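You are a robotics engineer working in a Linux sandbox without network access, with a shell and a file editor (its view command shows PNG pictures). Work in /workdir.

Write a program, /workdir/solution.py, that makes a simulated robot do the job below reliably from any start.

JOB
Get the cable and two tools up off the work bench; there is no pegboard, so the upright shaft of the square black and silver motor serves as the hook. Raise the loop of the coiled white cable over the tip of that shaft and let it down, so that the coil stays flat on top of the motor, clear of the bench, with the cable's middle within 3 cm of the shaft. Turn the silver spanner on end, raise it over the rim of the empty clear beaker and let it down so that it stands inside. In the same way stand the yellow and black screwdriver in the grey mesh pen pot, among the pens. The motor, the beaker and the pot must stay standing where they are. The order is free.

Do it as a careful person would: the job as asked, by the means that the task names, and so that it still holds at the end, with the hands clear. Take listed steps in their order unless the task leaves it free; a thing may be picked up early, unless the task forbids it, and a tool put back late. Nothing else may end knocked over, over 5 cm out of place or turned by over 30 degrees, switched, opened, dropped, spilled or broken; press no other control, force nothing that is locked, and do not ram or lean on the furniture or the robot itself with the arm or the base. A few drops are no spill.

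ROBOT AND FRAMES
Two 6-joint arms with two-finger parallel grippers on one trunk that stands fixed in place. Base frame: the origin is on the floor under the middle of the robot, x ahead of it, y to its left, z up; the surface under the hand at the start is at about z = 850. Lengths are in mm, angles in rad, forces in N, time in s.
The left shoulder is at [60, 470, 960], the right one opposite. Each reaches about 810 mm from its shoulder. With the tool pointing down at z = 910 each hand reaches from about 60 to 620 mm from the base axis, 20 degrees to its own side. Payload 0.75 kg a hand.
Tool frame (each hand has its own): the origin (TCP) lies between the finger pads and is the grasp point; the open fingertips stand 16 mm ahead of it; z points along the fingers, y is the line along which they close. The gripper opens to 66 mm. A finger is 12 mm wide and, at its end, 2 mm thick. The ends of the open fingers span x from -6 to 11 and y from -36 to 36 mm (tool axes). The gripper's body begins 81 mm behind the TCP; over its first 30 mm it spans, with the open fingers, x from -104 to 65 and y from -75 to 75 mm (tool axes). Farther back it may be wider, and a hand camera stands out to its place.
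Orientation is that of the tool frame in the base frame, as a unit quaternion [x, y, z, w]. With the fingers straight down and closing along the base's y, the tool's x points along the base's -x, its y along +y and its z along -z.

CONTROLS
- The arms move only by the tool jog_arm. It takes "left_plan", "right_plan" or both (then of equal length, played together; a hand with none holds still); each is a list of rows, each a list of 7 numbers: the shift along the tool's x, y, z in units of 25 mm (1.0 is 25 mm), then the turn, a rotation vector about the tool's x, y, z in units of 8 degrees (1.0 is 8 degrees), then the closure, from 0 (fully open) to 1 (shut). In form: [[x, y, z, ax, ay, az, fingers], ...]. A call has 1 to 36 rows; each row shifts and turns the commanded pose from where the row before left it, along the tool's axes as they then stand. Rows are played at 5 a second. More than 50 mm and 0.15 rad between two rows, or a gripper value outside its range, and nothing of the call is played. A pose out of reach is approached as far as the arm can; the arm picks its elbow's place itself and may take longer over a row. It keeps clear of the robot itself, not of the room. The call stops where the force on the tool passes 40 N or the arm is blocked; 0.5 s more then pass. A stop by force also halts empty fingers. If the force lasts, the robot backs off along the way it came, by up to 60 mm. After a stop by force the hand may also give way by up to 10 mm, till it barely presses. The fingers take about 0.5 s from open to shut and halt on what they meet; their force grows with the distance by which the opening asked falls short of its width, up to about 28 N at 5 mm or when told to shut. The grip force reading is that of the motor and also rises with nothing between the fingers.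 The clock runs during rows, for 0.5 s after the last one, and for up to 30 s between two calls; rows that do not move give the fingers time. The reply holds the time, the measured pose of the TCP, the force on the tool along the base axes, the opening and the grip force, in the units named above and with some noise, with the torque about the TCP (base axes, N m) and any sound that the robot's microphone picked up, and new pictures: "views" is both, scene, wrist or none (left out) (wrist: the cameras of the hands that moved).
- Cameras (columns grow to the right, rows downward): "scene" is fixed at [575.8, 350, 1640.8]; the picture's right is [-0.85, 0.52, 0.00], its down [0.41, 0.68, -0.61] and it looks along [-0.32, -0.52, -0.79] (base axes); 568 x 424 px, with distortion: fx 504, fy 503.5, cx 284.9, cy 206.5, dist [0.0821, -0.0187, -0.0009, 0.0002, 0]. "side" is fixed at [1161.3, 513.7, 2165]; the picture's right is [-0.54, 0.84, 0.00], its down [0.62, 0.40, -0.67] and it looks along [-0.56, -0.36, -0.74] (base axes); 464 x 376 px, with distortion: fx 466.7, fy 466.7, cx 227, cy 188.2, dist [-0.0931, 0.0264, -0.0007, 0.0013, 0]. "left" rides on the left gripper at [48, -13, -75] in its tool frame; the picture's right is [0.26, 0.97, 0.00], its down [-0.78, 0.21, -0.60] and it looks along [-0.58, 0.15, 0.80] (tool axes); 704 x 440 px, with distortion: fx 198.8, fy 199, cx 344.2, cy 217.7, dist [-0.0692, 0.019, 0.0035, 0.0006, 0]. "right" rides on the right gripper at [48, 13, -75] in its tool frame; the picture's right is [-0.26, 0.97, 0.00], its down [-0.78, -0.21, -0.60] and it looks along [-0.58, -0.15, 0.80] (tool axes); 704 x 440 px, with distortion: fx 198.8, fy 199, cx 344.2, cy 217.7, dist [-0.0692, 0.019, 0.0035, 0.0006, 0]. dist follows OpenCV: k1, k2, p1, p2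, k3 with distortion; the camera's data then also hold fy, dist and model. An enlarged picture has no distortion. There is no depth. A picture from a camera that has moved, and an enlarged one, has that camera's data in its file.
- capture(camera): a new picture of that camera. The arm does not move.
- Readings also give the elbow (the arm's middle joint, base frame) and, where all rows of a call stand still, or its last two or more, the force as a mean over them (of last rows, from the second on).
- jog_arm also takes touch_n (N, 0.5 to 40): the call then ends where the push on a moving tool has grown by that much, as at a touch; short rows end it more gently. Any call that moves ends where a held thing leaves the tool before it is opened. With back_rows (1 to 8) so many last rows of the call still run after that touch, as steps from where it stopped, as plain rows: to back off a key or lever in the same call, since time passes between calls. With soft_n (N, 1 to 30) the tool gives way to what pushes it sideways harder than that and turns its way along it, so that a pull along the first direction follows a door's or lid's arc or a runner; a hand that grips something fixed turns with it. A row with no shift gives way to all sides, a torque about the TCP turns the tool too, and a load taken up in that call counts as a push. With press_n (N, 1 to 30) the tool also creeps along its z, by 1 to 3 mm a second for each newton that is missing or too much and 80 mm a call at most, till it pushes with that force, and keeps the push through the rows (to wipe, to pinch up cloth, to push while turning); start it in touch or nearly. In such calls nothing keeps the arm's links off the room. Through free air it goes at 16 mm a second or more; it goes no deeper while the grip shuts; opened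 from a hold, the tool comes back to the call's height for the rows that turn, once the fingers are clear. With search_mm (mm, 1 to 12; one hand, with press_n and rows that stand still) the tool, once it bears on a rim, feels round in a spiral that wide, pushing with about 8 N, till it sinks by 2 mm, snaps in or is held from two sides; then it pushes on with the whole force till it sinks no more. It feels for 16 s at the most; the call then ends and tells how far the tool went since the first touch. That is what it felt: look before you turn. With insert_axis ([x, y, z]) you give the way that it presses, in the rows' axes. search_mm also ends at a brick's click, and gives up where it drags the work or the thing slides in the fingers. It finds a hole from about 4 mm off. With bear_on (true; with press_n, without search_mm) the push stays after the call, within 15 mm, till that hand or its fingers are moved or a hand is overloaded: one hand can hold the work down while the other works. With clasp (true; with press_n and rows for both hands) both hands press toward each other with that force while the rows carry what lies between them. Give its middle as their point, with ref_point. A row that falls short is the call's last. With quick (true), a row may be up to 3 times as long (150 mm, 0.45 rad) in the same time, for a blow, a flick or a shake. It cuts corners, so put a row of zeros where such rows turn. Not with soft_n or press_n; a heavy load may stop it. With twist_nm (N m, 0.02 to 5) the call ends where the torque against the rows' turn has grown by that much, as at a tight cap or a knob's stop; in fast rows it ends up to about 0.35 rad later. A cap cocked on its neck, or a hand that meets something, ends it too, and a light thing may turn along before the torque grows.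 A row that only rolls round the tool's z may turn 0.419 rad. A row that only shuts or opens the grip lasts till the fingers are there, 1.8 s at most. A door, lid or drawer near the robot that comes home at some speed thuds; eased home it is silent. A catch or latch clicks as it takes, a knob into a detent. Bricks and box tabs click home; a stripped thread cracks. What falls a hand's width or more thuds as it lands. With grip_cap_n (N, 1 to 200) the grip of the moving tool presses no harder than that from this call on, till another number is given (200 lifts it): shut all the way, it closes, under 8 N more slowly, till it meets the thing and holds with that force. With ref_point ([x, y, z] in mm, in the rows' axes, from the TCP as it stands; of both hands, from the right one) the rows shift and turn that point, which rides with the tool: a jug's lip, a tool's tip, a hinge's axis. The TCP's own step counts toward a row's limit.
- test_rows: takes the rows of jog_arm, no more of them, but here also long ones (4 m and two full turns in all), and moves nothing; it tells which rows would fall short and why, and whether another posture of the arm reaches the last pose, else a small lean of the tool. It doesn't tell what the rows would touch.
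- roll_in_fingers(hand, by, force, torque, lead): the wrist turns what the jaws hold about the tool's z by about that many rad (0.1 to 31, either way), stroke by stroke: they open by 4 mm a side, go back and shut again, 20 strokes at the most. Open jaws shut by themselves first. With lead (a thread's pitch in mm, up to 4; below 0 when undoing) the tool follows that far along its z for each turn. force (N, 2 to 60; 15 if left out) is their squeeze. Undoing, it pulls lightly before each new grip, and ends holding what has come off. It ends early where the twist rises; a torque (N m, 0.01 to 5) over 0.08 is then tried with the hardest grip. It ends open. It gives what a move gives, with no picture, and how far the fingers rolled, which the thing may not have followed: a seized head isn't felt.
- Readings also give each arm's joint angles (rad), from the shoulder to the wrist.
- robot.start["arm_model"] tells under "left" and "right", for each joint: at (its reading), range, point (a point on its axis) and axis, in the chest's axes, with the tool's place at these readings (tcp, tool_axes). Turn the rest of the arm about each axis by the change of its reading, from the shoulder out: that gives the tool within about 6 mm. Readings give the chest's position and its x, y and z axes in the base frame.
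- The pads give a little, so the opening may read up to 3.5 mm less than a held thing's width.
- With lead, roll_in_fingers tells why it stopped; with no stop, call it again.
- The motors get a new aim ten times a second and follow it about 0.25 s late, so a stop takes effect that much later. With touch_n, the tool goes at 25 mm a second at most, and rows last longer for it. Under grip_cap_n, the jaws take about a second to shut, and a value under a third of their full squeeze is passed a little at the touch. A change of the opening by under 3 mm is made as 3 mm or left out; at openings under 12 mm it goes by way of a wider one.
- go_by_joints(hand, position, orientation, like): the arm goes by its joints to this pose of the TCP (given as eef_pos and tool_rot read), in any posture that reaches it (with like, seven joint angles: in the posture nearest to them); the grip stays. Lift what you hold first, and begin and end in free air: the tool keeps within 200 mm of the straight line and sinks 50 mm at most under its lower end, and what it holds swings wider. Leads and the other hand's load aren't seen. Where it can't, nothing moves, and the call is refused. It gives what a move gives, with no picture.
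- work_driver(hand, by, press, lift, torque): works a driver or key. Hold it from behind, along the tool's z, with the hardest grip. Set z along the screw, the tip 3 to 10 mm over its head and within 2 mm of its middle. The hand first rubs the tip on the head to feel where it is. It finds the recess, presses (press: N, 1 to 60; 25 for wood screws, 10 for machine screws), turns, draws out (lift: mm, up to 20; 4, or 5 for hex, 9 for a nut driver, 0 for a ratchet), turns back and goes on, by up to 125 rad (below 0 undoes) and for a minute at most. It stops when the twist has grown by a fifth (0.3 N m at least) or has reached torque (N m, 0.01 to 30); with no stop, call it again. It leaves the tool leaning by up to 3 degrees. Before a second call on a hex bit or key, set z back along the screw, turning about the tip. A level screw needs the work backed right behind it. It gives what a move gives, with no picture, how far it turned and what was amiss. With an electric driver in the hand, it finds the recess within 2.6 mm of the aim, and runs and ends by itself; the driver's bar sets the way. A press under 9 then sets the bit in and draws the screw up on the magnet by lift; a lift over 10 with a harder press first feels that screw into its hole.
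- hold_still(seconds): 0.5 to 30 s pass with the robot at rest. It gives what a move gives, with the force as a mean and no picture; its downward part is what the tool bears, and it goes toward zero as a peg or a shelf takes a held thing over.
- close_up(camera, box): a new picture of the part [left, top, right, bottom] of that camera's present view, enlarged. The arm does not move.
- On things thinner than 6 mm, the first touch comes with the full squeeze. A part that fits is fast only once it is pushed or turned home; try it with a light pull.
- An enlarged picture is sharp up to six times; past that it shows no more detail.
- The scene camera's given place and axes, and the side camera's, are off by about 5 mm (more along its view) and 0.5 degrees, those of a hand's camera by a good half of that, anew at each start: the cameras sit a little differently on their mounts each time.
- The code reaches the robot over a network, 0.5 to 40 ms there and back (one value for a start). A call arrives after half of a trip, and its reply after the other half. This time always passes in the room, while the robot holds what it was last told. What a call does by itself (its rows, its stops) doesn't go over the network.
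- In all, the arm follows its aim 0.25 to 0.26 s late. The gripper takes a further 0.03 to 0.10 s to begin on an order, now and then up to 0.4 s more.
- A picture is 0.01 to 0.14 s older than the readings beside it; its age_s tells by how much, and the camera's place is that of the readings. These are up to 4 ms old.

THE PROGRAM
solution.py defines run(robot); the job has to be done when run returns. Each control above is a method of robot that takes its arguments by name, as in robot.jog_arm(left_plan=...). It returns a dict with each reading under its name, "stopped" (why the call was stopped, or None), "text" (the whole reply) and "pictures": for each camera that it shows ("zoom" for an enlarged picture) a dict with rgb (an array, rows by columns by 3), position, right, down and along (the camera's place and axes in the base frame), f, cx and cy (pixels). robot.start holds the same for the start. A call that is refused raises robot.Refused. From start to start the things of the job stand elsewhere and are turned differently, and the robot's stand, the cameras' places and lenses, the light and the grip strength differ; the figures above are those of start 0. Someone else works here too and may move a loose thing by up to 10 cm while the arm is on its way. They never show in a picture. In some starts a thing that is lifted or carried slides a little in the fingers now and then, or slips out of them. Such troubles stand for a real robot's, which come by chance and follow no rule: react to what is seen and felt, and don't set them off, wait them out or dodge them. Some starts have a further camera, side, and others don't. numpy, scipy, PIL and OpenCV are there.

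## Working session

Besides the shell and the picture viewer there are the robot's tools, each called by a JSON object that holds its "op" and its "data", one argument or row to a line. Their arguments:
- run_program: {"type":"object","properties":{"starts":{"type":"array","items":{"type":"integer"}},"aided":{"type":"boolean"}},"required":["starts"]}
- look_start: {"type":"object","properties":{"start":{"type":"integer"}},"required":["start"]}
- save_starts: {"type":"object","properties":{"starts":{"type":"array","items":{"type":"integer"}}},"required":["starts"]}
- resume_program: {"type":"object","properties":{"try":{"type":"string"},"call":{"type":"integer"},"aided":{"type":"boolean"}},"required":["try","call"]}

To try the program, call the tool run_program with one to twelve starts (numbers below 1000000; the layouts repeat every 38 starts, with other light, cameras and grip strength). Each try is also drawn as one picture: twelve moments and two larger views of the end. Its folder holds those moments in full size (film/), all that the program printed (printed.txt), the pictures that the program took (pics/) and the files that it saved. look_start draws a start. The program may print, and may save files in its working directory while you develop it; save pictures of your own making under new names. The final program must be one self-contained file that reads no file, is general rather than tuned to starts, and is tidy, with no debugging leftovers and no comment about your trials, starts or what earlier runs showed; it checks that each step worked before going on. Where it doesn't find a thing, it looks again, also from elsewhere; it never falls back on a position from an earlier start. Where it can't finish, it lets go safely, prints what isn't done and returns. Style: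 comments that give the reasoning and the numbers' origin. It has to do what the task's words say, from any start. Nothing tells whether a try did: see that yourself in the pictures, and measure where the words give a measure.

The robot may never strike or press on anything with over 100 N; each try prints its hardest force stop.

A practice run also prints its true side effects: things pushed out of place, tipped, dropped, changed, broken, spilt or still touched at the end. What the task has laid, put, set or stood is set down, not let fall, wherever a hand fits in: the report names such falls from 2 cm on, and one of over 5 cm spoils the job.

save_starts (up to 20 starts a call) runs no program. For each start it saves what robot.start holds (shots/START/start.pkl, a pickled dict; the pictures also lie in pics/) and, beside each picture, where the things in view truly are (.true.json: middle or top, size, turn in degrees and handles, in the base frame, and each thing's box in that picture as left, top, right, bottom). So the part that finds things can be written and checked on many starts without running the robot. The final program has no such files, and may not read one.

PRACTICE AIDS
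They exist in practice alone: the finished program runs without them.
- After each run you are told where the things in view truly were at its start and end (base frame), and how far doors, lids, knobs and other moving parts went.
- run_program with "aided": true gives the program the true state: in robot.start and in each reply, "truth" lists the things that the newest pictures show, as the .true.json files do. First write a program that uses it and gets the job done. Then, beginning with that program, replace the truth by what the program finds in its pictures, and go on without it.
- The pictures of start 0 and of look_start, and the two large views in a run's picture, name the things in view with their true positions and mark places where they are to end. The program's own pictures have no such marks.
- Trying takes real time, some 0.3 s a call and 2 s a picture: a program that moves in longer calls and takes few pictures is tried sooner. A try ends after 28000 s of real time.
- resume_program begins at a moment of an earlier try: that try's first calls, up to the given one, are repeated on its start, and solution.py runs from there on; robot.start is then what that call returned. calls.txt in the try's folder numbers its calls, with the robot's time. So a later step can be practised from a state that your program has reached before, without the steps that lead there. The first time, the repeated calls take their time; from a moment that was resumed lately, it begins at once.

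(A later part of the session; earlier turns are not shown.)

{"op": "run_program", "data": {
  "starts": [7,14],
  "aided": true
}}

```text
start 7: the program ran to its end; ended at 142 s after 128 calls; force stops 0; side effects: none; picture: runs/005_start7/film.png
truly, at the start (base frame, mm): coiled cable middle [349.0, 42.0, 857.0], turned -90.0 degrees; servo motor middle [451.0, -55.0, 897.0], turned 36.0 degrees; spanner middle [264.0, -344.0, 854.0], turned -93.0 degrees; beaker top [416.0, -235.0, 854.0], turned -24.0 degrees; cross screwdriver middle [266.0, 195.0, 865.0], turned -97.0 degrees; pen pot top [415.0, 174.0, 854.0], turned -144.0 degrees; ballpoint pen middle [418.0, 146.0, 924.0], turned -145.0 degrees; ballpoint pen middle [389.0, 185.0, 924.0], turned -144.0 degrees; ballpoint pen middle [438.0, 191.0, 924.0], turned -144.0 degrees; pen pot middle [415.0, 174.0, 899.0], turned -144.0 degrees; lab beaker middle [414.0, -234.0, 897.0], turned -24.0 degrees; turntable switch middle [522.0, -280.0, 905.0], turned to -25.0 degrees (shut -25.0, open 25.0); wooden ball middle [552.0, 80.0, 879.0], turned -90.0 degrees; blue ball middle [552.0, 156.0, 882.0], turned -90.0 degrees; red ball middle [552.0, 232.0, 884.0], turned -90.0 degrees; ball tray middle [590.0, 156.0, 863.0], turned -90.0 degrees
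truly, at the end (base frame, mm): coiled cable middle [349.0, 42.0, 857.0], turned -90.0 degrees; servo motor middle [451.0, -55.0, 897.0], turned 36.0 degrees; spanner middle [264.0, -344.0, 854.0], turned -93.0 degrees; cross screwdriver middle [387.0, 191.0, 940.0], turned -47.0 degrees; pen pot top [397.0, 172.0, 854.0], turned -167.0 degrees; lab beaker middle [414.0, -234.0, 897.0], turned -24.0 degrees; ballpoint pen middle [389.0, 177.0, 915.0], turned -161.0 degrees; jar lid middle [290.0, 580.0, 949.0], turned -90.0 degrees; ballpoint pen middle [384.0, 165.0, 917.0], turned -157.0 degrees; ballpoint pen middle [408.0, 188.0, 917.0], turned -179.0 degrees; pen pot middle [397.0, 172.0, 899.0], turned -167.0 degrees; bead jar middle [290.0, 580.0, 901.0], turned -90.0 degrees; turntable switch middle [522.0, -280.0, 905.0], turned to -25.0 degrees (shut -25.0, open 25.0); hex key middle [360.0, -519.0, 853.0], turned -90.0 degrees; chequered calibration board middle [420.0, 580.0, 913.0], turned -90.0 degrees; bench scale tare button middle [514.0, 345.0, 869.0], slid to -0.0 (shut 0.0, open 2.0)
truly, parts that move: turntable switch turns from -25 (shut) to 25 (open) degrees: -25 at the start, -25 to -25 on the way, -25 at the end; speed dial turns from -50 (shut) to 50 (open) degrees: -50 at the start, -50 to -50 on the way, -50 at the end; roll timer switch turns from -25 (shut) to 25 (open) degrees: -25 at the start, -25 to -25 on the way, -25 at the end; reset button slides from 0 (shut) to 4 (open) mm: -0 at the start, -0 to -0 on the way, -0 at the end; turntable platter turns from 0 (shut) to 360 (open) degrees: 0 at the start, 0 to 0 on the way, 0 at the end; bench scale tare button slides from 0 (shut) to 2 (open) mm: -0 at the start, -0 to -0 on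 the way, -0 at the end
.1 F [0.1, 0.0, 6.9] [{'centre': [266.0, 195.0, 865.0], 'size': [204.0, 34.0, 31.0], 'yaw': -97.0, 'tilt': 0, 'foot_top_z': [850.0, 881.0], 'handles': [[273.0, 251.0, 865.0]]}]
touched [274.8 264.6 872.8] off [-0.9  3.  -2.8] w 66.1 F [-0.8, -1.1, 6.0] [{'centre': [266.0, 195.0, 865.0], 'size': [204.0, 34.0, 31.0], 'yaw': -97.0, 'tilt': 0, 'foot_top_z': [850.0, 881.0], 'handles': [[273.0, 251.0, 865.0]]}]
shut [274.5 264.8 871.8] off [-0.6  2.8 -1.8] w 31.6 F [-2.5, 1.0, 5.9] [{'centre': [265.0, 195.0, 865.0], 'size': [204.0, 34.0, 31.0], 'yaw': -99.0, 'tilt': 2, 'foot_top_z': [849.0, 881.0], 'handles': [[274.0, 251.0, 865.0]]}]
lifted [272.7 268.1 990.5] off [ 1.4  0.2 10.7] w 31.6 F [1.5, -1.9, -9.7] [{'centre': [264.0, 197.0, 982.0], 'size': [204.0, 34.0, 31.0], 'yaw': -98.0, 'tilt': 1, 'foot_top_z': [964.0, 1000.0], 'handles': [[272.0, 253.0, 983.0]]}]
above [ 403.9  200.4 1142.4] off [-2.1  4.9 11.1] w 31.6 F [4.2, -9.0, -1.3] [{'centre': [420.0, 200.0, 1064.0], 'size': [204.0, 34.0, 31.0], 'yaw': -84.0, 'tilt': 89, 'foot_top_z': [960.0, 1168.0], 'handles': [[420.0, 209.0, 1120.0]]}]
centre error [ 6.4 10.3 -8.4]
tip error [ 3.6 12.5 -8.8]
nearly [ 399.8  187.1 1046.5] off [-0.  -0.  -0.8] w 31.3 F [0.6, -1.6, 5.0] [{'centre': [417.0, 188.0, 972.0], 'size': [204.0, 34.0, 31.0], 'yaw': -81.0, 'tilt': 90, 'foot_top_z': [868.0, 1075.0], 'handles': [[416.0, 196.0, 1028.0]]}]
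   stop: stopped in row 8 (left hand): the force on the tool changed by as much as was asked; the commanded pose now lies on the row's line, as far along as the tool got
down [ 400.2  185.8 1029.3] off [0. 0. 0.] w 31.3 F [-0.3, 0.9, 0.4] [{'centre': [418.0, 187.0, 955.0], 'size': [204.0, 34.0, 31.0], 'yaw': -80.0, 'tilt': 90, 'foot_top_z': [852.0, 1059.0], 'handles': [[417.0, 194.0, 1011.0]]}]
open [ 400.   186.5 1028.6] off [ 0.2 -0.7  0.7] w 50.5 F [0.6, 1.6, -0.1] [{'centre': [400.0, 188.0, 942.0], 'size': [204.0, 34.0, 31.0], 'yaw': -11.0, 'tilt': 101, 'foot_top_z': [842.0, 1042.0], 'handles': [[374.0, 193.0, 992.0]]}]
away [ 358.8  172.3 1038.1] off [-2.1  2.   7.3] w 50.5 F [6.4, -12.4, -6.9] [{'centre': [397.0, 186.0, 942.0], 'size': [204.0, 34.0, 31.0], 'yaw': -5.0, 'tilt': 100, 'foot_top_z': [842.0, 1041.0], 'handles': [[370.0, 188.0, 991.0]]}]
end [ 231.2  328.6 1127.8] off [-1.2  1.4  2.2] w 66.1 F [2.0, -4.5, -6.1] [{'centre': [387.0, 191.0, 940.0], 'size': [204.0, 34.0, 31.0], 'yaw': -47.0, 'tilt': 113, 'foot_top_z': [840.0, 1040.0], 'handles': [[368.0, 210.0, 989.0]]}]

start 14: the program ran to its end; ended at 146 s after 126 calls; force stops 0; side effects: none; picture: runs/005_start14/film.png
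truly, at the start (base frame, mm): coiled cable middle [292.0, 12.0, 857.0], turned -90.0 degrees; servo motor middle [550.0, 59.0, 897.0], turned 22.0 degrees; spanner middle [291.0, -158.0, 854.0], turned 166.0 degrees; beaker top [458.0, -157.0, 854.0], turned 141.0 degrees; cross screwdriver middle [289.0, 219.0, 865.0], turned 95.0 degrees; pen pot top [425.0, 245.0, 854.0], turned -174.0 degrees; ballpoint pen middle [413.0, 220.0, 924.0], turned -174.0 degrees; ballpoint pen middle [408.0, 268.0, 924.0], turned -173.0 degrees; ballpoint pen middle [453.0, 248.0, 924.0], turned -174.0 degrees; pen pot middle [425.0, 245.0, 899.0], turned -174.0 degrees; lab beaker middle [459.0, -158.0, 897.0], turned 141.0 degrees; blue ball middle [552.0, 254.0, 882.0], turned -90.0 degrees; wooden ball middle [552.0, 178.0, 879.0], turned -90.0 degrees; red ball middle [552.0, 330.0, 884.0], turned -90.0 degrees; ball tray middle [590.0, 254.0, 863.0], turned -90.0 degrees; turntable switch middle [522.0, -180.0, 905.0], turned to -25.0 degrees (shut -25.0, open 25.0)
truly, at the end (base frame, mm): coiled cable middle [558.0, 47.0, 927.0], turned -21.0 degrees; servo motor middle [550.0, 59.0, 897.0], turned 22.0 degrees; spanner middle [452.0, -140.0, 930.0], turned 110.0 degrees; beaker top [458.0, -158.0, 854.0], turned 140.0 degrees; cross screwdriver middle [284.0, 219.0, 865.0], turned 99.0 degrees; pen pot top [425.0, 245.0, 854.0], turned -174.0 degrees; ballpoint pen middle [408.0, 268.0, 924.0], turned -173.0 degrees; ballpoint pen middle [413.0, 220.0, 924.0], turned -174.0 degrees; ballpoint pen middle [453.0, 248.0, 924.0], turned -174.0 degrees; hex key middle [360.0, -421.0, 853.0], turned -90.0 degrees; pen pot middle [425.0, 245.0, 899.0], turned -174.0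 degrees; speed dial middle [528.0, -330.0, 910.0], turned to -50.0 degrees (shut -50.0, open 50.0); lab beaker middle [459.0, -159.0, 897.0], turned 140.0 degrees; turntable switch middle [522.0, -180.0, 905.0], turned to -25.0 degrees (shut -25.0, open 25.0); jar lid middle [290.0, 680.0, 949.0], turned -90.0 degrees; touch meter switch middle [533.0, -472.0, 910.0], turned to 25.0 degrees (shut -25.0, open 25.0)
truly, parts that move: turntable switch turns from -25 (shut) to 25 (open) degrees: -25 at the start, -25 to -25 on the way, -25 at the end; roll timer switch turns from -25 (shut) to 25 (open) degrees: -25 at the start, -25 to -25 on the way, -25 at the end; reset button slides from 0 (shut) to 4 (open) mm: -0 at the start, -0 to -0 on the way, -0 at the end; speed dial turns from -50 (shut) to 50 (open) degrees: -50 at the start, -50 to -50 on the way, -50 at the end; touch meter switch turns from -25 (shut) to 25 (open) degrees: 25 at the start, 25 to 25 on the way, 25 at the end; grey bench drawer slides from 0 (shut) to 330 (open) mm: 0 at the start, 0 to 0 on the way, 0 at the end; bench scale tare button slides from 0 (shut) to 2 (open) mm: -0 at the start, -0 to -0 on the way, -0 at the end; turntable platter turns from 0 (shut) to 360 (open) degrees: 0 at the start, 0 to 0 on the way, 0 at the end
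es': [[294.0, 163.0, 865.0]]}]
   stop: stopped in row 4 (left hand): the force on the tool changed by as much as was asked; the commanded pose now lies on the row's line, as far along as the tool got
touched [296.6 146.8 890.8] off [0. 0. 0.] w 65.8 F [-0.1, 0.7, -1.3] [{'centre': [289.0, 219.0, 865.0], 'size': [204.0, 34.0, 31.0], 'yaw': 95.0, 'tilt': 0, 'foot_top_z': [850.0, 881.0], 'handles': [[294.0, 163.0, 865.0]]}]
shut [298.5 146.9 896.8] off [-1.9 -0.1 -6. ] w 0.0 F [1.4, -2.0, 3.3] [{'centre': [284.0, 219.0, 865.0], 'size': [204.0, 34.0, 31.0], 'yaw': 99.0, 'tilt': 0, 'foot_top_z': [850.0, 881.0], 'handles': [[293.0, 163.0, 865.0]]}]
lifted [292.4 149.2 987.4] off [ 0.9 -1.   9.6] w 0.0 F [1.2, -1.0, -7.7] [{'centre': [284.0, 219.0, 865.0], 'size': [204.0, 34.0, 31.0], 'yaw': 99.0, 'tilt': 0, 'foot_top_z': [850.0, 881.0], 'handles': [[293.0, 163.0, 865.0]]}]
above [ 395.3  249.8 1142.1] off [ 0.3 -3.7 -7.6] w 0.0 F [-1.8, 0.2, 3.1] [{'centre': [284.0, 219.0, 865.0], 'size': [204.0, 34.0, 31.0], 'yaw': 99.0, 'tilt': 0, 'foot_top_z': [850.0, 881.0], 'handles': [[293.0, 163.0, 865.0]]}]
centre error [-123.3  -24.  -207. ]
tip error [-156.6   75.  -106.5]
nearly [ 553.7  174.2 1142.1] off [ 1.3 -3.1 -3.1] w 0.0 F [-18.8, 4.0, -1.8] [{'centre': [284.0, 219.0, 865.0], 'size': [204.0, 34.0, 31.0], 'yaw': 99.0, 'tilt': 0, 'foot_top_z': [850.0, 881.0], 'handles': [[293.0, 163.0, 865.0]]}]
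   stop: stopped in row 5 (left hand): the force on the tool changed by as much as was asked; the commanded pose now lies on the row's line, as far along as the tool got
down [ 554.7  174.2 1139.5] off [0. 0. 0.] w 0.0 F [-14.2, 1.9, -4.7] [{'centre': [284.0, 219.0, 865.0], 'size': [204.0, 34.0, 31.0], 'yaw': 99.0, 'tilt': 0, 'foot_top_z': [850.0, 881.0], 'handles': [[293.0, 163.0, 865.0]]}]
open [ 555.   174.  1141.6] off [-0.3  0.2 -2.1] w 49.9 F [-11.2, 2.3, -1.3] [{'centre': [284.0, 219.0, 865.0], 'size': [204.0, 34.0, 31.0], 'yaw': 99.0, 'tilt': 0, 'foot_top_z': [850.0, 881.0], 'handles': [[293.0, 163.0, 865.0]]}]
away [ 561.6  218.1 1142.4] off [-7.1  1.1 13. ] w 49.9 F [4.1, -1.9, -4.8] [{'centre': [284.0, 219.0, 865.0], 'size': [204.0, 34.0, 31.0], 'yaw': 99.0, 'tilt': 0, 'foot_top_z': [850.0, 881.0], 'handles': [[293.0, 163.0, 865.0]]}]
end [ 233.8  327.5 1132.5] off [-3.8  2.5 -2.5] w 66.1 F [9.9, -5.0, 7.2] [{'centre': [284.0, 219.0, 865.0], 'size': [204.0, 34.0, 31.0], 'yaw': 99.0, 'tilt': 0, 'foot_top_z': [850.0, 881.0], 'handles': [[293.0, 163.0, 865.0]]}]
```

```bash
cd /workdir; ls; ls dev dev/src runs runs/005_start7 runs/005_start14; cat dev/src/a_geom.py
```

```text
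dev
pics
runs
shots
solution.py
start0
tmp
dev:
aided.py
base0.py
exp1.py
hand.py
logger.py
plantest.py
sfm.py
src
util.py

dev/src:
a_geom.py
c_arm.py
d_plan.py

runs:
003_start0
004_start3
004_start5
005_start14
005_start7

runs/005_start14:
calls.txt
film
film.png
log.pkl
pics
printed.txt
solution.py

runs/005_start7:
calls.txt
film
film.png
log.pkl
pics
printed.txt
solution.py
import itertools
from dataclasses import dataclass

import cv2
import numpy as np
from scipy.spatial import ConvexHull
from scipy.spatial.transform import Rotation

BENCH = 850.0
UP = np.array([0.0, 0.0, 1.0])
RING_R, RING_TUBE = 28.5, 6.0
MOTOR_H, SHAFT_H = 70.0, 94.0
RIM = {"beaker": (34.5, 95.0), "pot": (38.5, 97.0)}
FLOOR = 4.0
LENGTH = {"spanner": 174.0, "screwdriver": 204.0}
REST = {"cable": 6.0, "spanner": 4.0, "screwdriver": 15.0}
TARGET = {"cable": "motor", "spanner": "beaker", "screwdriver": "pot"}


def unit(v):
    return v / np.linalg.norm(v, axis=-1, keepdims=True)


def level(angle):
    return np.array([np.cos(angle), np.sin(angle), 0.0])


def bearing(v):
    return np.arctan2(v[1], v[0])


def rot_y(a):
    c, s = np.cos(a), np.sin(a)
    return np.array([[c, 0, s], [0, 1, 0], [-s, 0, c]])


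def rot_z(a):
    c, s = np.cos(a), np.sin(a)
    return np.array([[c, -s, 0], [s, c, 0], [0, 0, 1]])


def turn(vector):
    return Rotation.from_rotvec(vector).as_matrix()


def turn_between(a, b):
    return Rotation.from_matrix(b @ a.T).as_rotvec()


@dataclass
class Pose:
    p: np.ndarray
    R: np.ndarray

    def __matmul__(self, other):
        return Pose(self.p + self.R @ other.p, self.R @ other.R)

    def inverse(self):
        return Pose(-self.R.T @ self.p, self.R.T)

    def apply(self, points):
        return self.p + np.asarray(points, float) @ self.R.T

    def shifted(self, by):
        return Pose(self.p + by, self.R)

    def toward(self, other, t):
        return Pose(self.p + t * (other.p - self.p), turn(t * turn_between(self.R, other.R)) @ self.R)


def lying(x, y, z, yaw):
    return Pose(np.array([x, y, z], float), rot_z(yaw))


def pen_rods():
    return [(15.5 * level(a) + FLOOR * UP, 41 * level(a) + 144 * UP, 5) for a in np.radians([0, 120, 240])]


BODY = {
    "cable": [((0, 0, -6), (0, 0, 8), 35), ((35, 12, 0), (78, 12, 0), 7), ((35, -12, 0), (78, -12, 0), 7)],
    "spanner": [((-87, 0, 0), (87, 0, 0), 6), ((-73, 0, -3), (-73, 0, 4), 15), ((77, 0, -3), (77, 0, 5), 11)],
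    "screwdriver": [((-102, 0, 0), (0, 0, 0), 17), ((0, 0, 0), (102, 0, 0), 3)],
    "motor": [((0, 0, 0), (0, 0, MOTOR_H), 38), ((0, 0, 0), (0, 0, SHAFT_H), 4)],
    "beaker": [((0, 0, 0), (0, 0, 95), 38)],
    "pot": [((0, 0, 0), (0, 0, 98), 41)] + pen_rods(),
}


def rods(name, pose):
    return [(pose.apply(a), pose.apply(b), r) for a, b, r in BODY[name]]


def rod_distance(points, rod):
    a, b, radius = rod
    length = np.linalg.norm(b - a)
    offset = points - (a + b) / 2
    along = offset @ ((b - a) / length)
    radial = np.sqrt(np.maximum((offset ** 2).sum(-1) - along ** 2, 0)) - radius
    axial = np.abs(along) - length / 2
    return np.hypot(np.maximum(radial, 0), np.maximum(axial, 0)) + np.minimum(np.maximum(radial, axial), 0)


def carried_balls(name):
    if name == "cable":
        ring = [(*RING_R * level(a), RING_TUBE) for a in np.arange(12) * np.pi / 6]
        return np.array(ring + [(x, y, 0, 6) for x in (50, 72) for y in (-13, 13)])
    half = LENGTH[name] / 2
    return np.array([(x, 0, 0, (17 if x < 0 else 3) if name == "screwdriver" else 10)
                     for x in np.linspace(-half + 10, half - 4, 12)])


UPPER_ARM, FOREARM, HAND, KINK = 305.9, 300.0, 199.7, 0.1974
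JOINT_LOW = np.array([-3.05, -1.81, 0.45, -3.05, 0.2, -3.05])
JOINT_HIGH = np.array([3.05, 1.22, 2.75, 3.05, 2.19, 3.05])


def forward(shoulder, q):
    heading = rot_z(q[0])
    elbow = shoulder + UPPER_ARM * (heading @ rot_y(q[1] + KINK))[:, 2]
    forearm = heading @ rot_y(q[1] + q[2])
    R = forearm @ rot_z(q[3]) @ rot_y(q[4]) @ rot_z(q[5])
    return Pose(elbow + FOREARM * forearm[:, 2] + HAND * R[:, 2], R), elbow


def inverse(shoulder, pose):
    w = pose.p - HAND * pose.R[:, 2] - shoulder
    bend = np.arccos(np.clip((w @ w - UPPER_ARM ** 2 - FOREARM ** 2) / (2 * UPPER_ARM * FOREARM), -1, 1))
    lift = (np.arctan2(np.hypot(w[0], w[1]), w[2]) - KINK
            - np.arctan2(FOREARM * np.sin(bend), UPPER_ARM + FOREARM * np.cos(bend)))
    M = (rot_z(bearing(w)) @ rot_y(lift + bend + KINK)).T @ pose.R
    return np.array([bearing(w), lift, bend + KINK, np.arctan2(M[1, 2], M[0, 2]),
                     np.arccos(np.clip(M[2, 2], -1, 1)), np.arctan2(M[2, 1], -M[2, 0])])


def joint_room(q):
    return min((q - JOINT_LOW).min(), (JOINT_HIGH - q).min())


def pointing(heading, lean=0.0, flipped=False):
    return rot_z(heading) @ rot_y(np.pi - lean) @ rot_z(np.pi * flipped)


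def hand_blocks(side, opening):
    def block(*ends):
        return np.array([[x, y, end[4]] for end in ends for x in end[:2] for y in end[2:4]], float)

    blocks = []
    for sign in (1, -1):
        tip, root = sign * (opening / 2 + np.array([[0, 2], [0, 21]]))
        blocks += [block((-5, 7, *tip, 16), (-29, 31, *root, -50)), block((-29, 31, *root, -50), (-24, 26, *root, -81))]
    y = 13 if side == "right" else -13
    return blocks + [block((-27, 27, -75, 75, -81), (-27, 27, -75, 75, -106)),
                     block((46, 65, y - 9, y + 9, -73), (27, 65, y - 9, y + 9, -95)),
                     block((-104, -60, -22, 22, -88), (-104, -25, -22, 22, -132)),
                     block((-25, 25, -30, 30, -106), (-25, 25, -30, 30, -220))]


def fill(block, spacing=16):
    corners = block.reshape(2, 2, 2, 3)
    weights = []
    for axis in range(3):
        edge = np.linalg.norm(np.diff(corners, axis=axis), axis=-1).max()
        t = np.linspace(0, 1, int(edge / spacing) + 2)
        weights.append(np.stack([1 - t, t], 1))
    return np.einsum("ai,bj,ck,ijkx->abcx", *weights, corners).reshape(-1, 3)
```

```bash
cd /workdir; cat dev/src/c_arm.py dev/src/d_plan.py
```

```text
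class Setback(Exception):
    pass


OPEN = 66.0


class Arm:
    def __init__(self, robot, side):
        self.robot, self.side = robot, side
        self.sign = 1 if side == "left" else -1
        start = robot.start
        self.shoulder = np.array(start["chest position"]) + start["arm_model"][side]["point"][1]
        self.parked = Pose(np.array([230.0, 330 * self.sign, BENCH + 280]), pointing(-0.7 * self.sign))
        self.closure = 0.0
        self.load = None
        self.shapes = {}
        self.read(start)
        self.aim = self.pose

    def read(self, reply):
        self.reply = reply
        self.pose = Pose(np.array(reply[self.side + "_eef_pos"]),
                         Rotation.from_quat(reply[self.side + "_tool_rot"]).as_matrix())
        self.opening = reply[self.side + "_gripper_width"]

    def joints(self, pose):
        return inverse(self.shoulder, pose)

    def shape(self, opening):
        key = round(opening / 4)
        if key not in self.shapes:
            blocks = [fill(b) for b in hand_blocks(self.side, 4 * key)]
            self.shapes[key] = np.concatenate(blocks[:4]), np.concatenate(blocks[4:])
        return self.shapes[key]

    def play(self, poses, **options):
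        for first in range(0, len(poses), 36):
            rows = []
            for pose in poses[first:first + 36]:
                step = self.aim.inverse() @ pose
                rows.append([*(step.p / 25).tolist(),
                             *(Rotation.from_matrix(step.R).as_rotvec(degrees=True) / 8).tolist(), self.closure])
                self.aim = pose
            self.read(self.robot.jog_arm(**{self.side + "_plan": rows}, views="none", **options))
            if self.reply["stopped"]:
                print("   stop:", self.reply["stopped"])
                self.aim = self.pose
                return False
        return True

    def glide(self, poses, speed=25.0):
        poses = [self.aim] + poses
        cost = np.cumsum([0] + [max(np.linalg.norm(b.p - a.p), 240 * np.linalg.norm(turn_between(a.R, b.R))) + 1e-6
                                for a, b in zip(poses, poses[1:])])
        count = int(1.5 * cost[-1] / speed) + 1
        t = np.arange(1, count + 1) / count
        places = np.interp((3 * t ** 2 - 2 * t ** 3) * cost[-1], cost, np.arange(len(poses)))
        first = np.minimum(places.astype(int), len(poses) - 2)
        if not self.play([poses[i].toward(poses[i + 1], s - i) for i, s in zip(first, places)]):
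            raise Setback("the arm was stopped: " + self.reply["stopped"])

    def biased(self, pose):
        return Pose(pose.p + self.aim.p - self.pose.p, self.aim.R @ self.pose.R.T @ pose.R)

    def move(self, pose, within=None, speed=18.0):
        self.glide([self.biased(pose)], speed)
        for _ in range(5 if within else 0):
            if np.linalg.norm(pose.p - self.pose.p) < within or np.linalg.norm(self.aim.p - self.pose.p) > 25:
                break
            self.glide([self.biased(pose)], speed)

    def touch_down(self, depth, force):
        count = int(depth / 3) + 1
        return not self.play([self.aim.shifted(-UP * depth * (k + 1) / count) for k in range(count)], touch_n=force)

    def set_fingers(self, opening):
        self.closure = float(1 - opening / OPEN)
        self.play([self.aim] * 3)
CLUTTER_TOP = BENCH + 80
SAFE_GAP = 8.0
GOOD_GAP = 30.0
GRIP_OPENING = {"cable": 34.0, "spanner": 46.0, "screwdriver": OPEN}
HELD_WIDTH = {"cable": 10.0, "spanner": 10.0, "screwdriver": 32.0}


class Room:
    def __init__(self, things, arms, arm, without=()):
        self.arm = arm
        self.rods = [rod for name, pose in things.items() if name not in without for rod in rods(name, pose)]
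        self.rods.append((np.array([0, 0, 0.0]), np.array([0, 0, 2000.0]), 40))
        for other in arms:
            self.rods.append((other.shoulder - 130 * UP, other.shoulder + 40 * UP, 85))
            if other is not arm:
                tool = other.pose
                wrist = tool.apply((0, 0, -HAND))
                elbow = forward(other.shoulder, other.joints(tool))[1]
                self.rods += [(tool.apply((0, 0, 16)), tool.apply((0, 0, -81)), 70),
                              (tool.apply((-15, 0, -75)), tool.apply((-15, 0, -135)), 110),
                              (tool.p, wrist, 50), (wrist, elbow, 50), (elbow, other.shoulder, 50)]
        self.bounds = [(np.minimum(a, b) - r, np.maximum(a, b) + r) for a, b, r in self.rods]
        corners = [pose.p[:2] for pose in things.values()] + [a.shoulder[:2] for a in arms]
        self.sides = ConvexHull(corners + [(0, 0)]).equations

    def over_clutter(self, points):
        inside = 45 - (points[:, :2] @ self.sides[:, :2].T + self.sides[:, 2]).max(1)
        return np.maximum(np.maximum(inside, points[:, 2] - CLUTTER_TOP), SAFE_GAP)

    def gap(self, tool, opening, load=None):
        fingers, body = (tool.apply(points) for points in self.arm.shape(opening))
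        wrist = tool.apply((0, 0, -HAND))
        elbow = forward(self.arm.shoulder, self.arm.joints(tool))[1]
        points = [fingers, body, np.linspace(wrist, elbow, 8)]
        radii = [np.zeros(len(fingers) + len(body)), np.full(8, 35.0)]
        gaps = [body[:, 2].min() - BENCH, self.over_clutter(body).min(), GOOD_GAP]
        if load:
            balls = carried_balls(load[0])
            points.append((tool @ load[1]).apply(balls[:, :3]))
            radii.append(balls[:, 3])
        points, radii = np.concatenate(points), np.concatenate(radii)
        low, high = points.min(0) - 35 - GOOD_GAP, points.max(0) + 35 + GOOD_GAP
        near = [rod for rod, (a, b) in zip(self.rods, self.bounds) if (a < high).all() and (b > low).all()]
        return min(gaps + [(rod_distance(points, rod) - radii).min() for rod in near])

    def line_gap(self, poses, opening, load=None):
        steps = [a.toward(b, t) for a, b in zip(poses, poses[1:])
                 for t in np.linspace(0, 1, int(np.linalg.norm(b.p - a.p) / 30) + 2)[:-1]] + poses[-1:]
        if min(joint_room(self.arm.joints(pose)) for pose in steps) < 0:
            return -np.inf
        return min(self.gap(pose, opening, load) for pose in steps)

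    def way(self, start, goal, opening, load=None):
        q0, q1 = self.arm.joints(start), self.arm.joints(goal)
        t = np.linspace(0, 1, int(np.abs(q1 - q0).max() / 0.07) + 8)
        ends = min(self.flight_gap(pose, opening, load) for pose in (start, goal))
        best = None
        for arch in (0, 0.1, 0.2, 0.35, 0.5, 0.7):
            path = q0 + np.outer(t, q1 - q0)
            path[:, 1] -= arch * np.sin(np.pi * t) ** 0.6
            poses = [forward(self.arm.shoulder, q)[0] for q in path[1:-1]] + [goal]
            gap = min(self.flight_gap(pose, opening, load) for pose in poses)
            if best is None or gap > best[0] + 1:
                best = gap, poses
            if gap > ends - 3:
                break
        if best[0] < min(SAFE_GAP, ends - 3):
            raise Setback("no free way")
        return best[1]

    def flight_gap(self, tool, opening, load):
        points = tool.apply([(0, 0, 16)])
        if load:
            points = np.concatenate([points, (tool @ load[1]).apply(carried_balls(load[0])[:, :3])])
        return min(self.gap(tool, opening, load), self.over_clutter(points).min(), points[:, 2].min() - BENCH - 20)


def raised(arm, pose, most):
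    for lift in np.arange(most, 0, -10.0):
        if joint_room(arm.joints(pose.shifted(lift * UP))) > 0.06:
            return pose.shifted(lift * UP)
    return pose


def shortfall(gap):
    return np.inf if gap < SAFE_GAP - 4 else ((GOOD_GAP - min(gap, GOOD_GAP)) / 10) ** 2


def strain(arm, poses):
    room = min(joint_room(arm.joints(pose)) for pose in poses)
    return np.inf if room < 0.08 else 30 * max(0.4 - room, 0) ** 2


def grasps(name):
    def grasp(spot, heading, lean, flipped, cost, roll=0.0):
        R = turn(roll * level(heading)) @ pointing(heading, lean, flipped)
        if name == "screwdriver":
            return cost, Pose(np.array([*spot[:2], 0]) - R @ (1, 0, 8), R)
        sink = 6 * abs(np.sin(lean))
        return cost, Pose(np.array([*spot[:2], sink - REST[name]]) - R @ (1, 0, 16), R)

    if name == "cable":
        for angle, side, lean in itertools.product(np.radians(np.arange(60, 301, 20)), (1, -1), np.radians([0, 12, 24, 32, 38])):
            cost = 2 * lean + 0.8 * (abs(angle - np.pi) - 0.9) ** 2
            yield grasp(RING_R * level(angle), angle + side * np.pi / 2, lean, False, cost)
        return
    if name == "spanner":
        ends, spots, rolls = (1, -1), (40,), (0,)
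    else:
        ends, spots, rolls = (1,), (70, 58), np.radians([0, 12, -12, 20, -20])
    for end, spot, roll, lean, flipped in itertools.product(ends, spots, rolls, np.radians([-20, -10, 0, 10, 20, 30]), (True, False)):
        cost = 4 * abs(lean) + 6 * abs(roll) + 0.7 * (not flipped) + 0.5 * (end < 0)
        yield grasp(np.array([-end * spot, 0]), 0 if end > 0 else np.pi, lean, flipped, cost, roll)


TILT = {"spanner": np.radians(16), "screwdriver": np.radians(10)}
HOVER = 25.0


@dataclass
class Placing:
    cost: float
    above: Pose
    down: Pose
    away: Pose


def tool_tip(name, held):
    end = 1 if name == "screwdriver" or held.R[:, 0] @ held.p > 0 else -1
    return held.apply((end * LENGTH[name] / 2, 0, 0)), end * held.R[:, 0]


def placings(name, held, target):
    if name == "cable":
        for yaw in np.radians(np.arange(0, 360, 15)):
            flat = rot_z(yaw) @ (np.eye(3) if held.R[2, 2] < 0 else np.diag([1.0, -1, -1]))
            away = unit((flat @ held.R.T @ held.p) * (1, 1, 0))
            ring = Pose(target.p + (MOTOR_H + REST[name]) * UP - 6 * level(yaw) - 2 * away, flat)
            down = ring @ held.inverse()
            yield Placing(0, down.shifted((SHAFT_H - MOTOR_H + 15) * UP), down, down.shifted(45 * UP))
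        return
    tip, along = tool_tip(name, held)
    depth = RIM[TARGET[name]][1] - FLOOR
    across = unit(np.cross((0, 0, 1), along))
    for heading, gap in itertools.product(np.radians(np.arange(0, 360, 15)), (1, 3, 5) if name == "screwdriver" else (0,)):
        toward = bearing(target.R[:, 0]) + gap * np.pi / 3 if gap else heading
        cost = 0.3 * (1 - np.cos(toward - heading))
        way = -np.cos(TILT[name]) * UP - np.sin(TILT[name]) * level(toward)
        side = unit(np.cross(level(heading), way))
        R = np.stack([way, side, np.cross(way, side)], 1) @ np.stack([along, across, np.cross(along, across)])
        foot = target.p + FLOOR * UP - (13 if name == "spanner" else 2) * level(toward)
        down = Pose(foot - R @ tip, R)
        above = Pose(target.p + (FLOOR + depth + HOVER) * UP - R @ tip, R)
        yield Placing(cost, above, down, down.shifted(-45 * R[:, 2] + 15 * UP))


def best_placing(room, name, held, target, start, limit=np.inf):
    arm, options = room.arm, []
    q0 = arm.joints(start)
    for placing in placings(name, held, target):
        q = arm.joints(placing.above)
        if joint_room(q) < 0.08:
            continue
        placing.cost += strain(arm, [placing.above, placing.down, placing.away]) + 0.15 * np.abs(q - q0)[3:].sum()
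        options.append(placing)
    best = None
    for placing in sorted(options, key=lambda option: option.cost):
        if placing.cost >= (best.cost if best else limit):
            break
        gaps = [room.gap(placing.down.shifted((name == "cable") * 50 * UP), HELD_WIDTH[name] + 16), room.gap(placing.away, HELD_WIDTH[name] + 16) + 8]
        placing.cost += shortfall(min(gaps))
        if placing.cost < (best.cost if best else limit):
            best = placing
    return best


def best_grasp(things, arms, name):
    options = []
    for arm in arms:
        room = Room(things, arms, arm, without=[name])
        for cost, grip in grasps(name):
            tool = things[name] @ grip
            options.append((cost + strain(arm, [tool, tool.shifted(60 * UP)]), room, grip))
    best = (np.inf, None, None)
    for cost, room, grip in sorted(options, key=lambda option: option[0]):
        if cost >= best[0]:
            break
        tool = things[name] @ grip
        cost += shortfall(room.gap(tool, GRIP_OPENING[name]))
        placing = cost < best[0] and best_placing(room, name, grip.inverse(), things[TARGET[name]], tool, best[0] - cost)
        if placing and cost + placing.cost < best[0]:
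            best = (cost + placing.cost, room.arm, grip)
    return best
```

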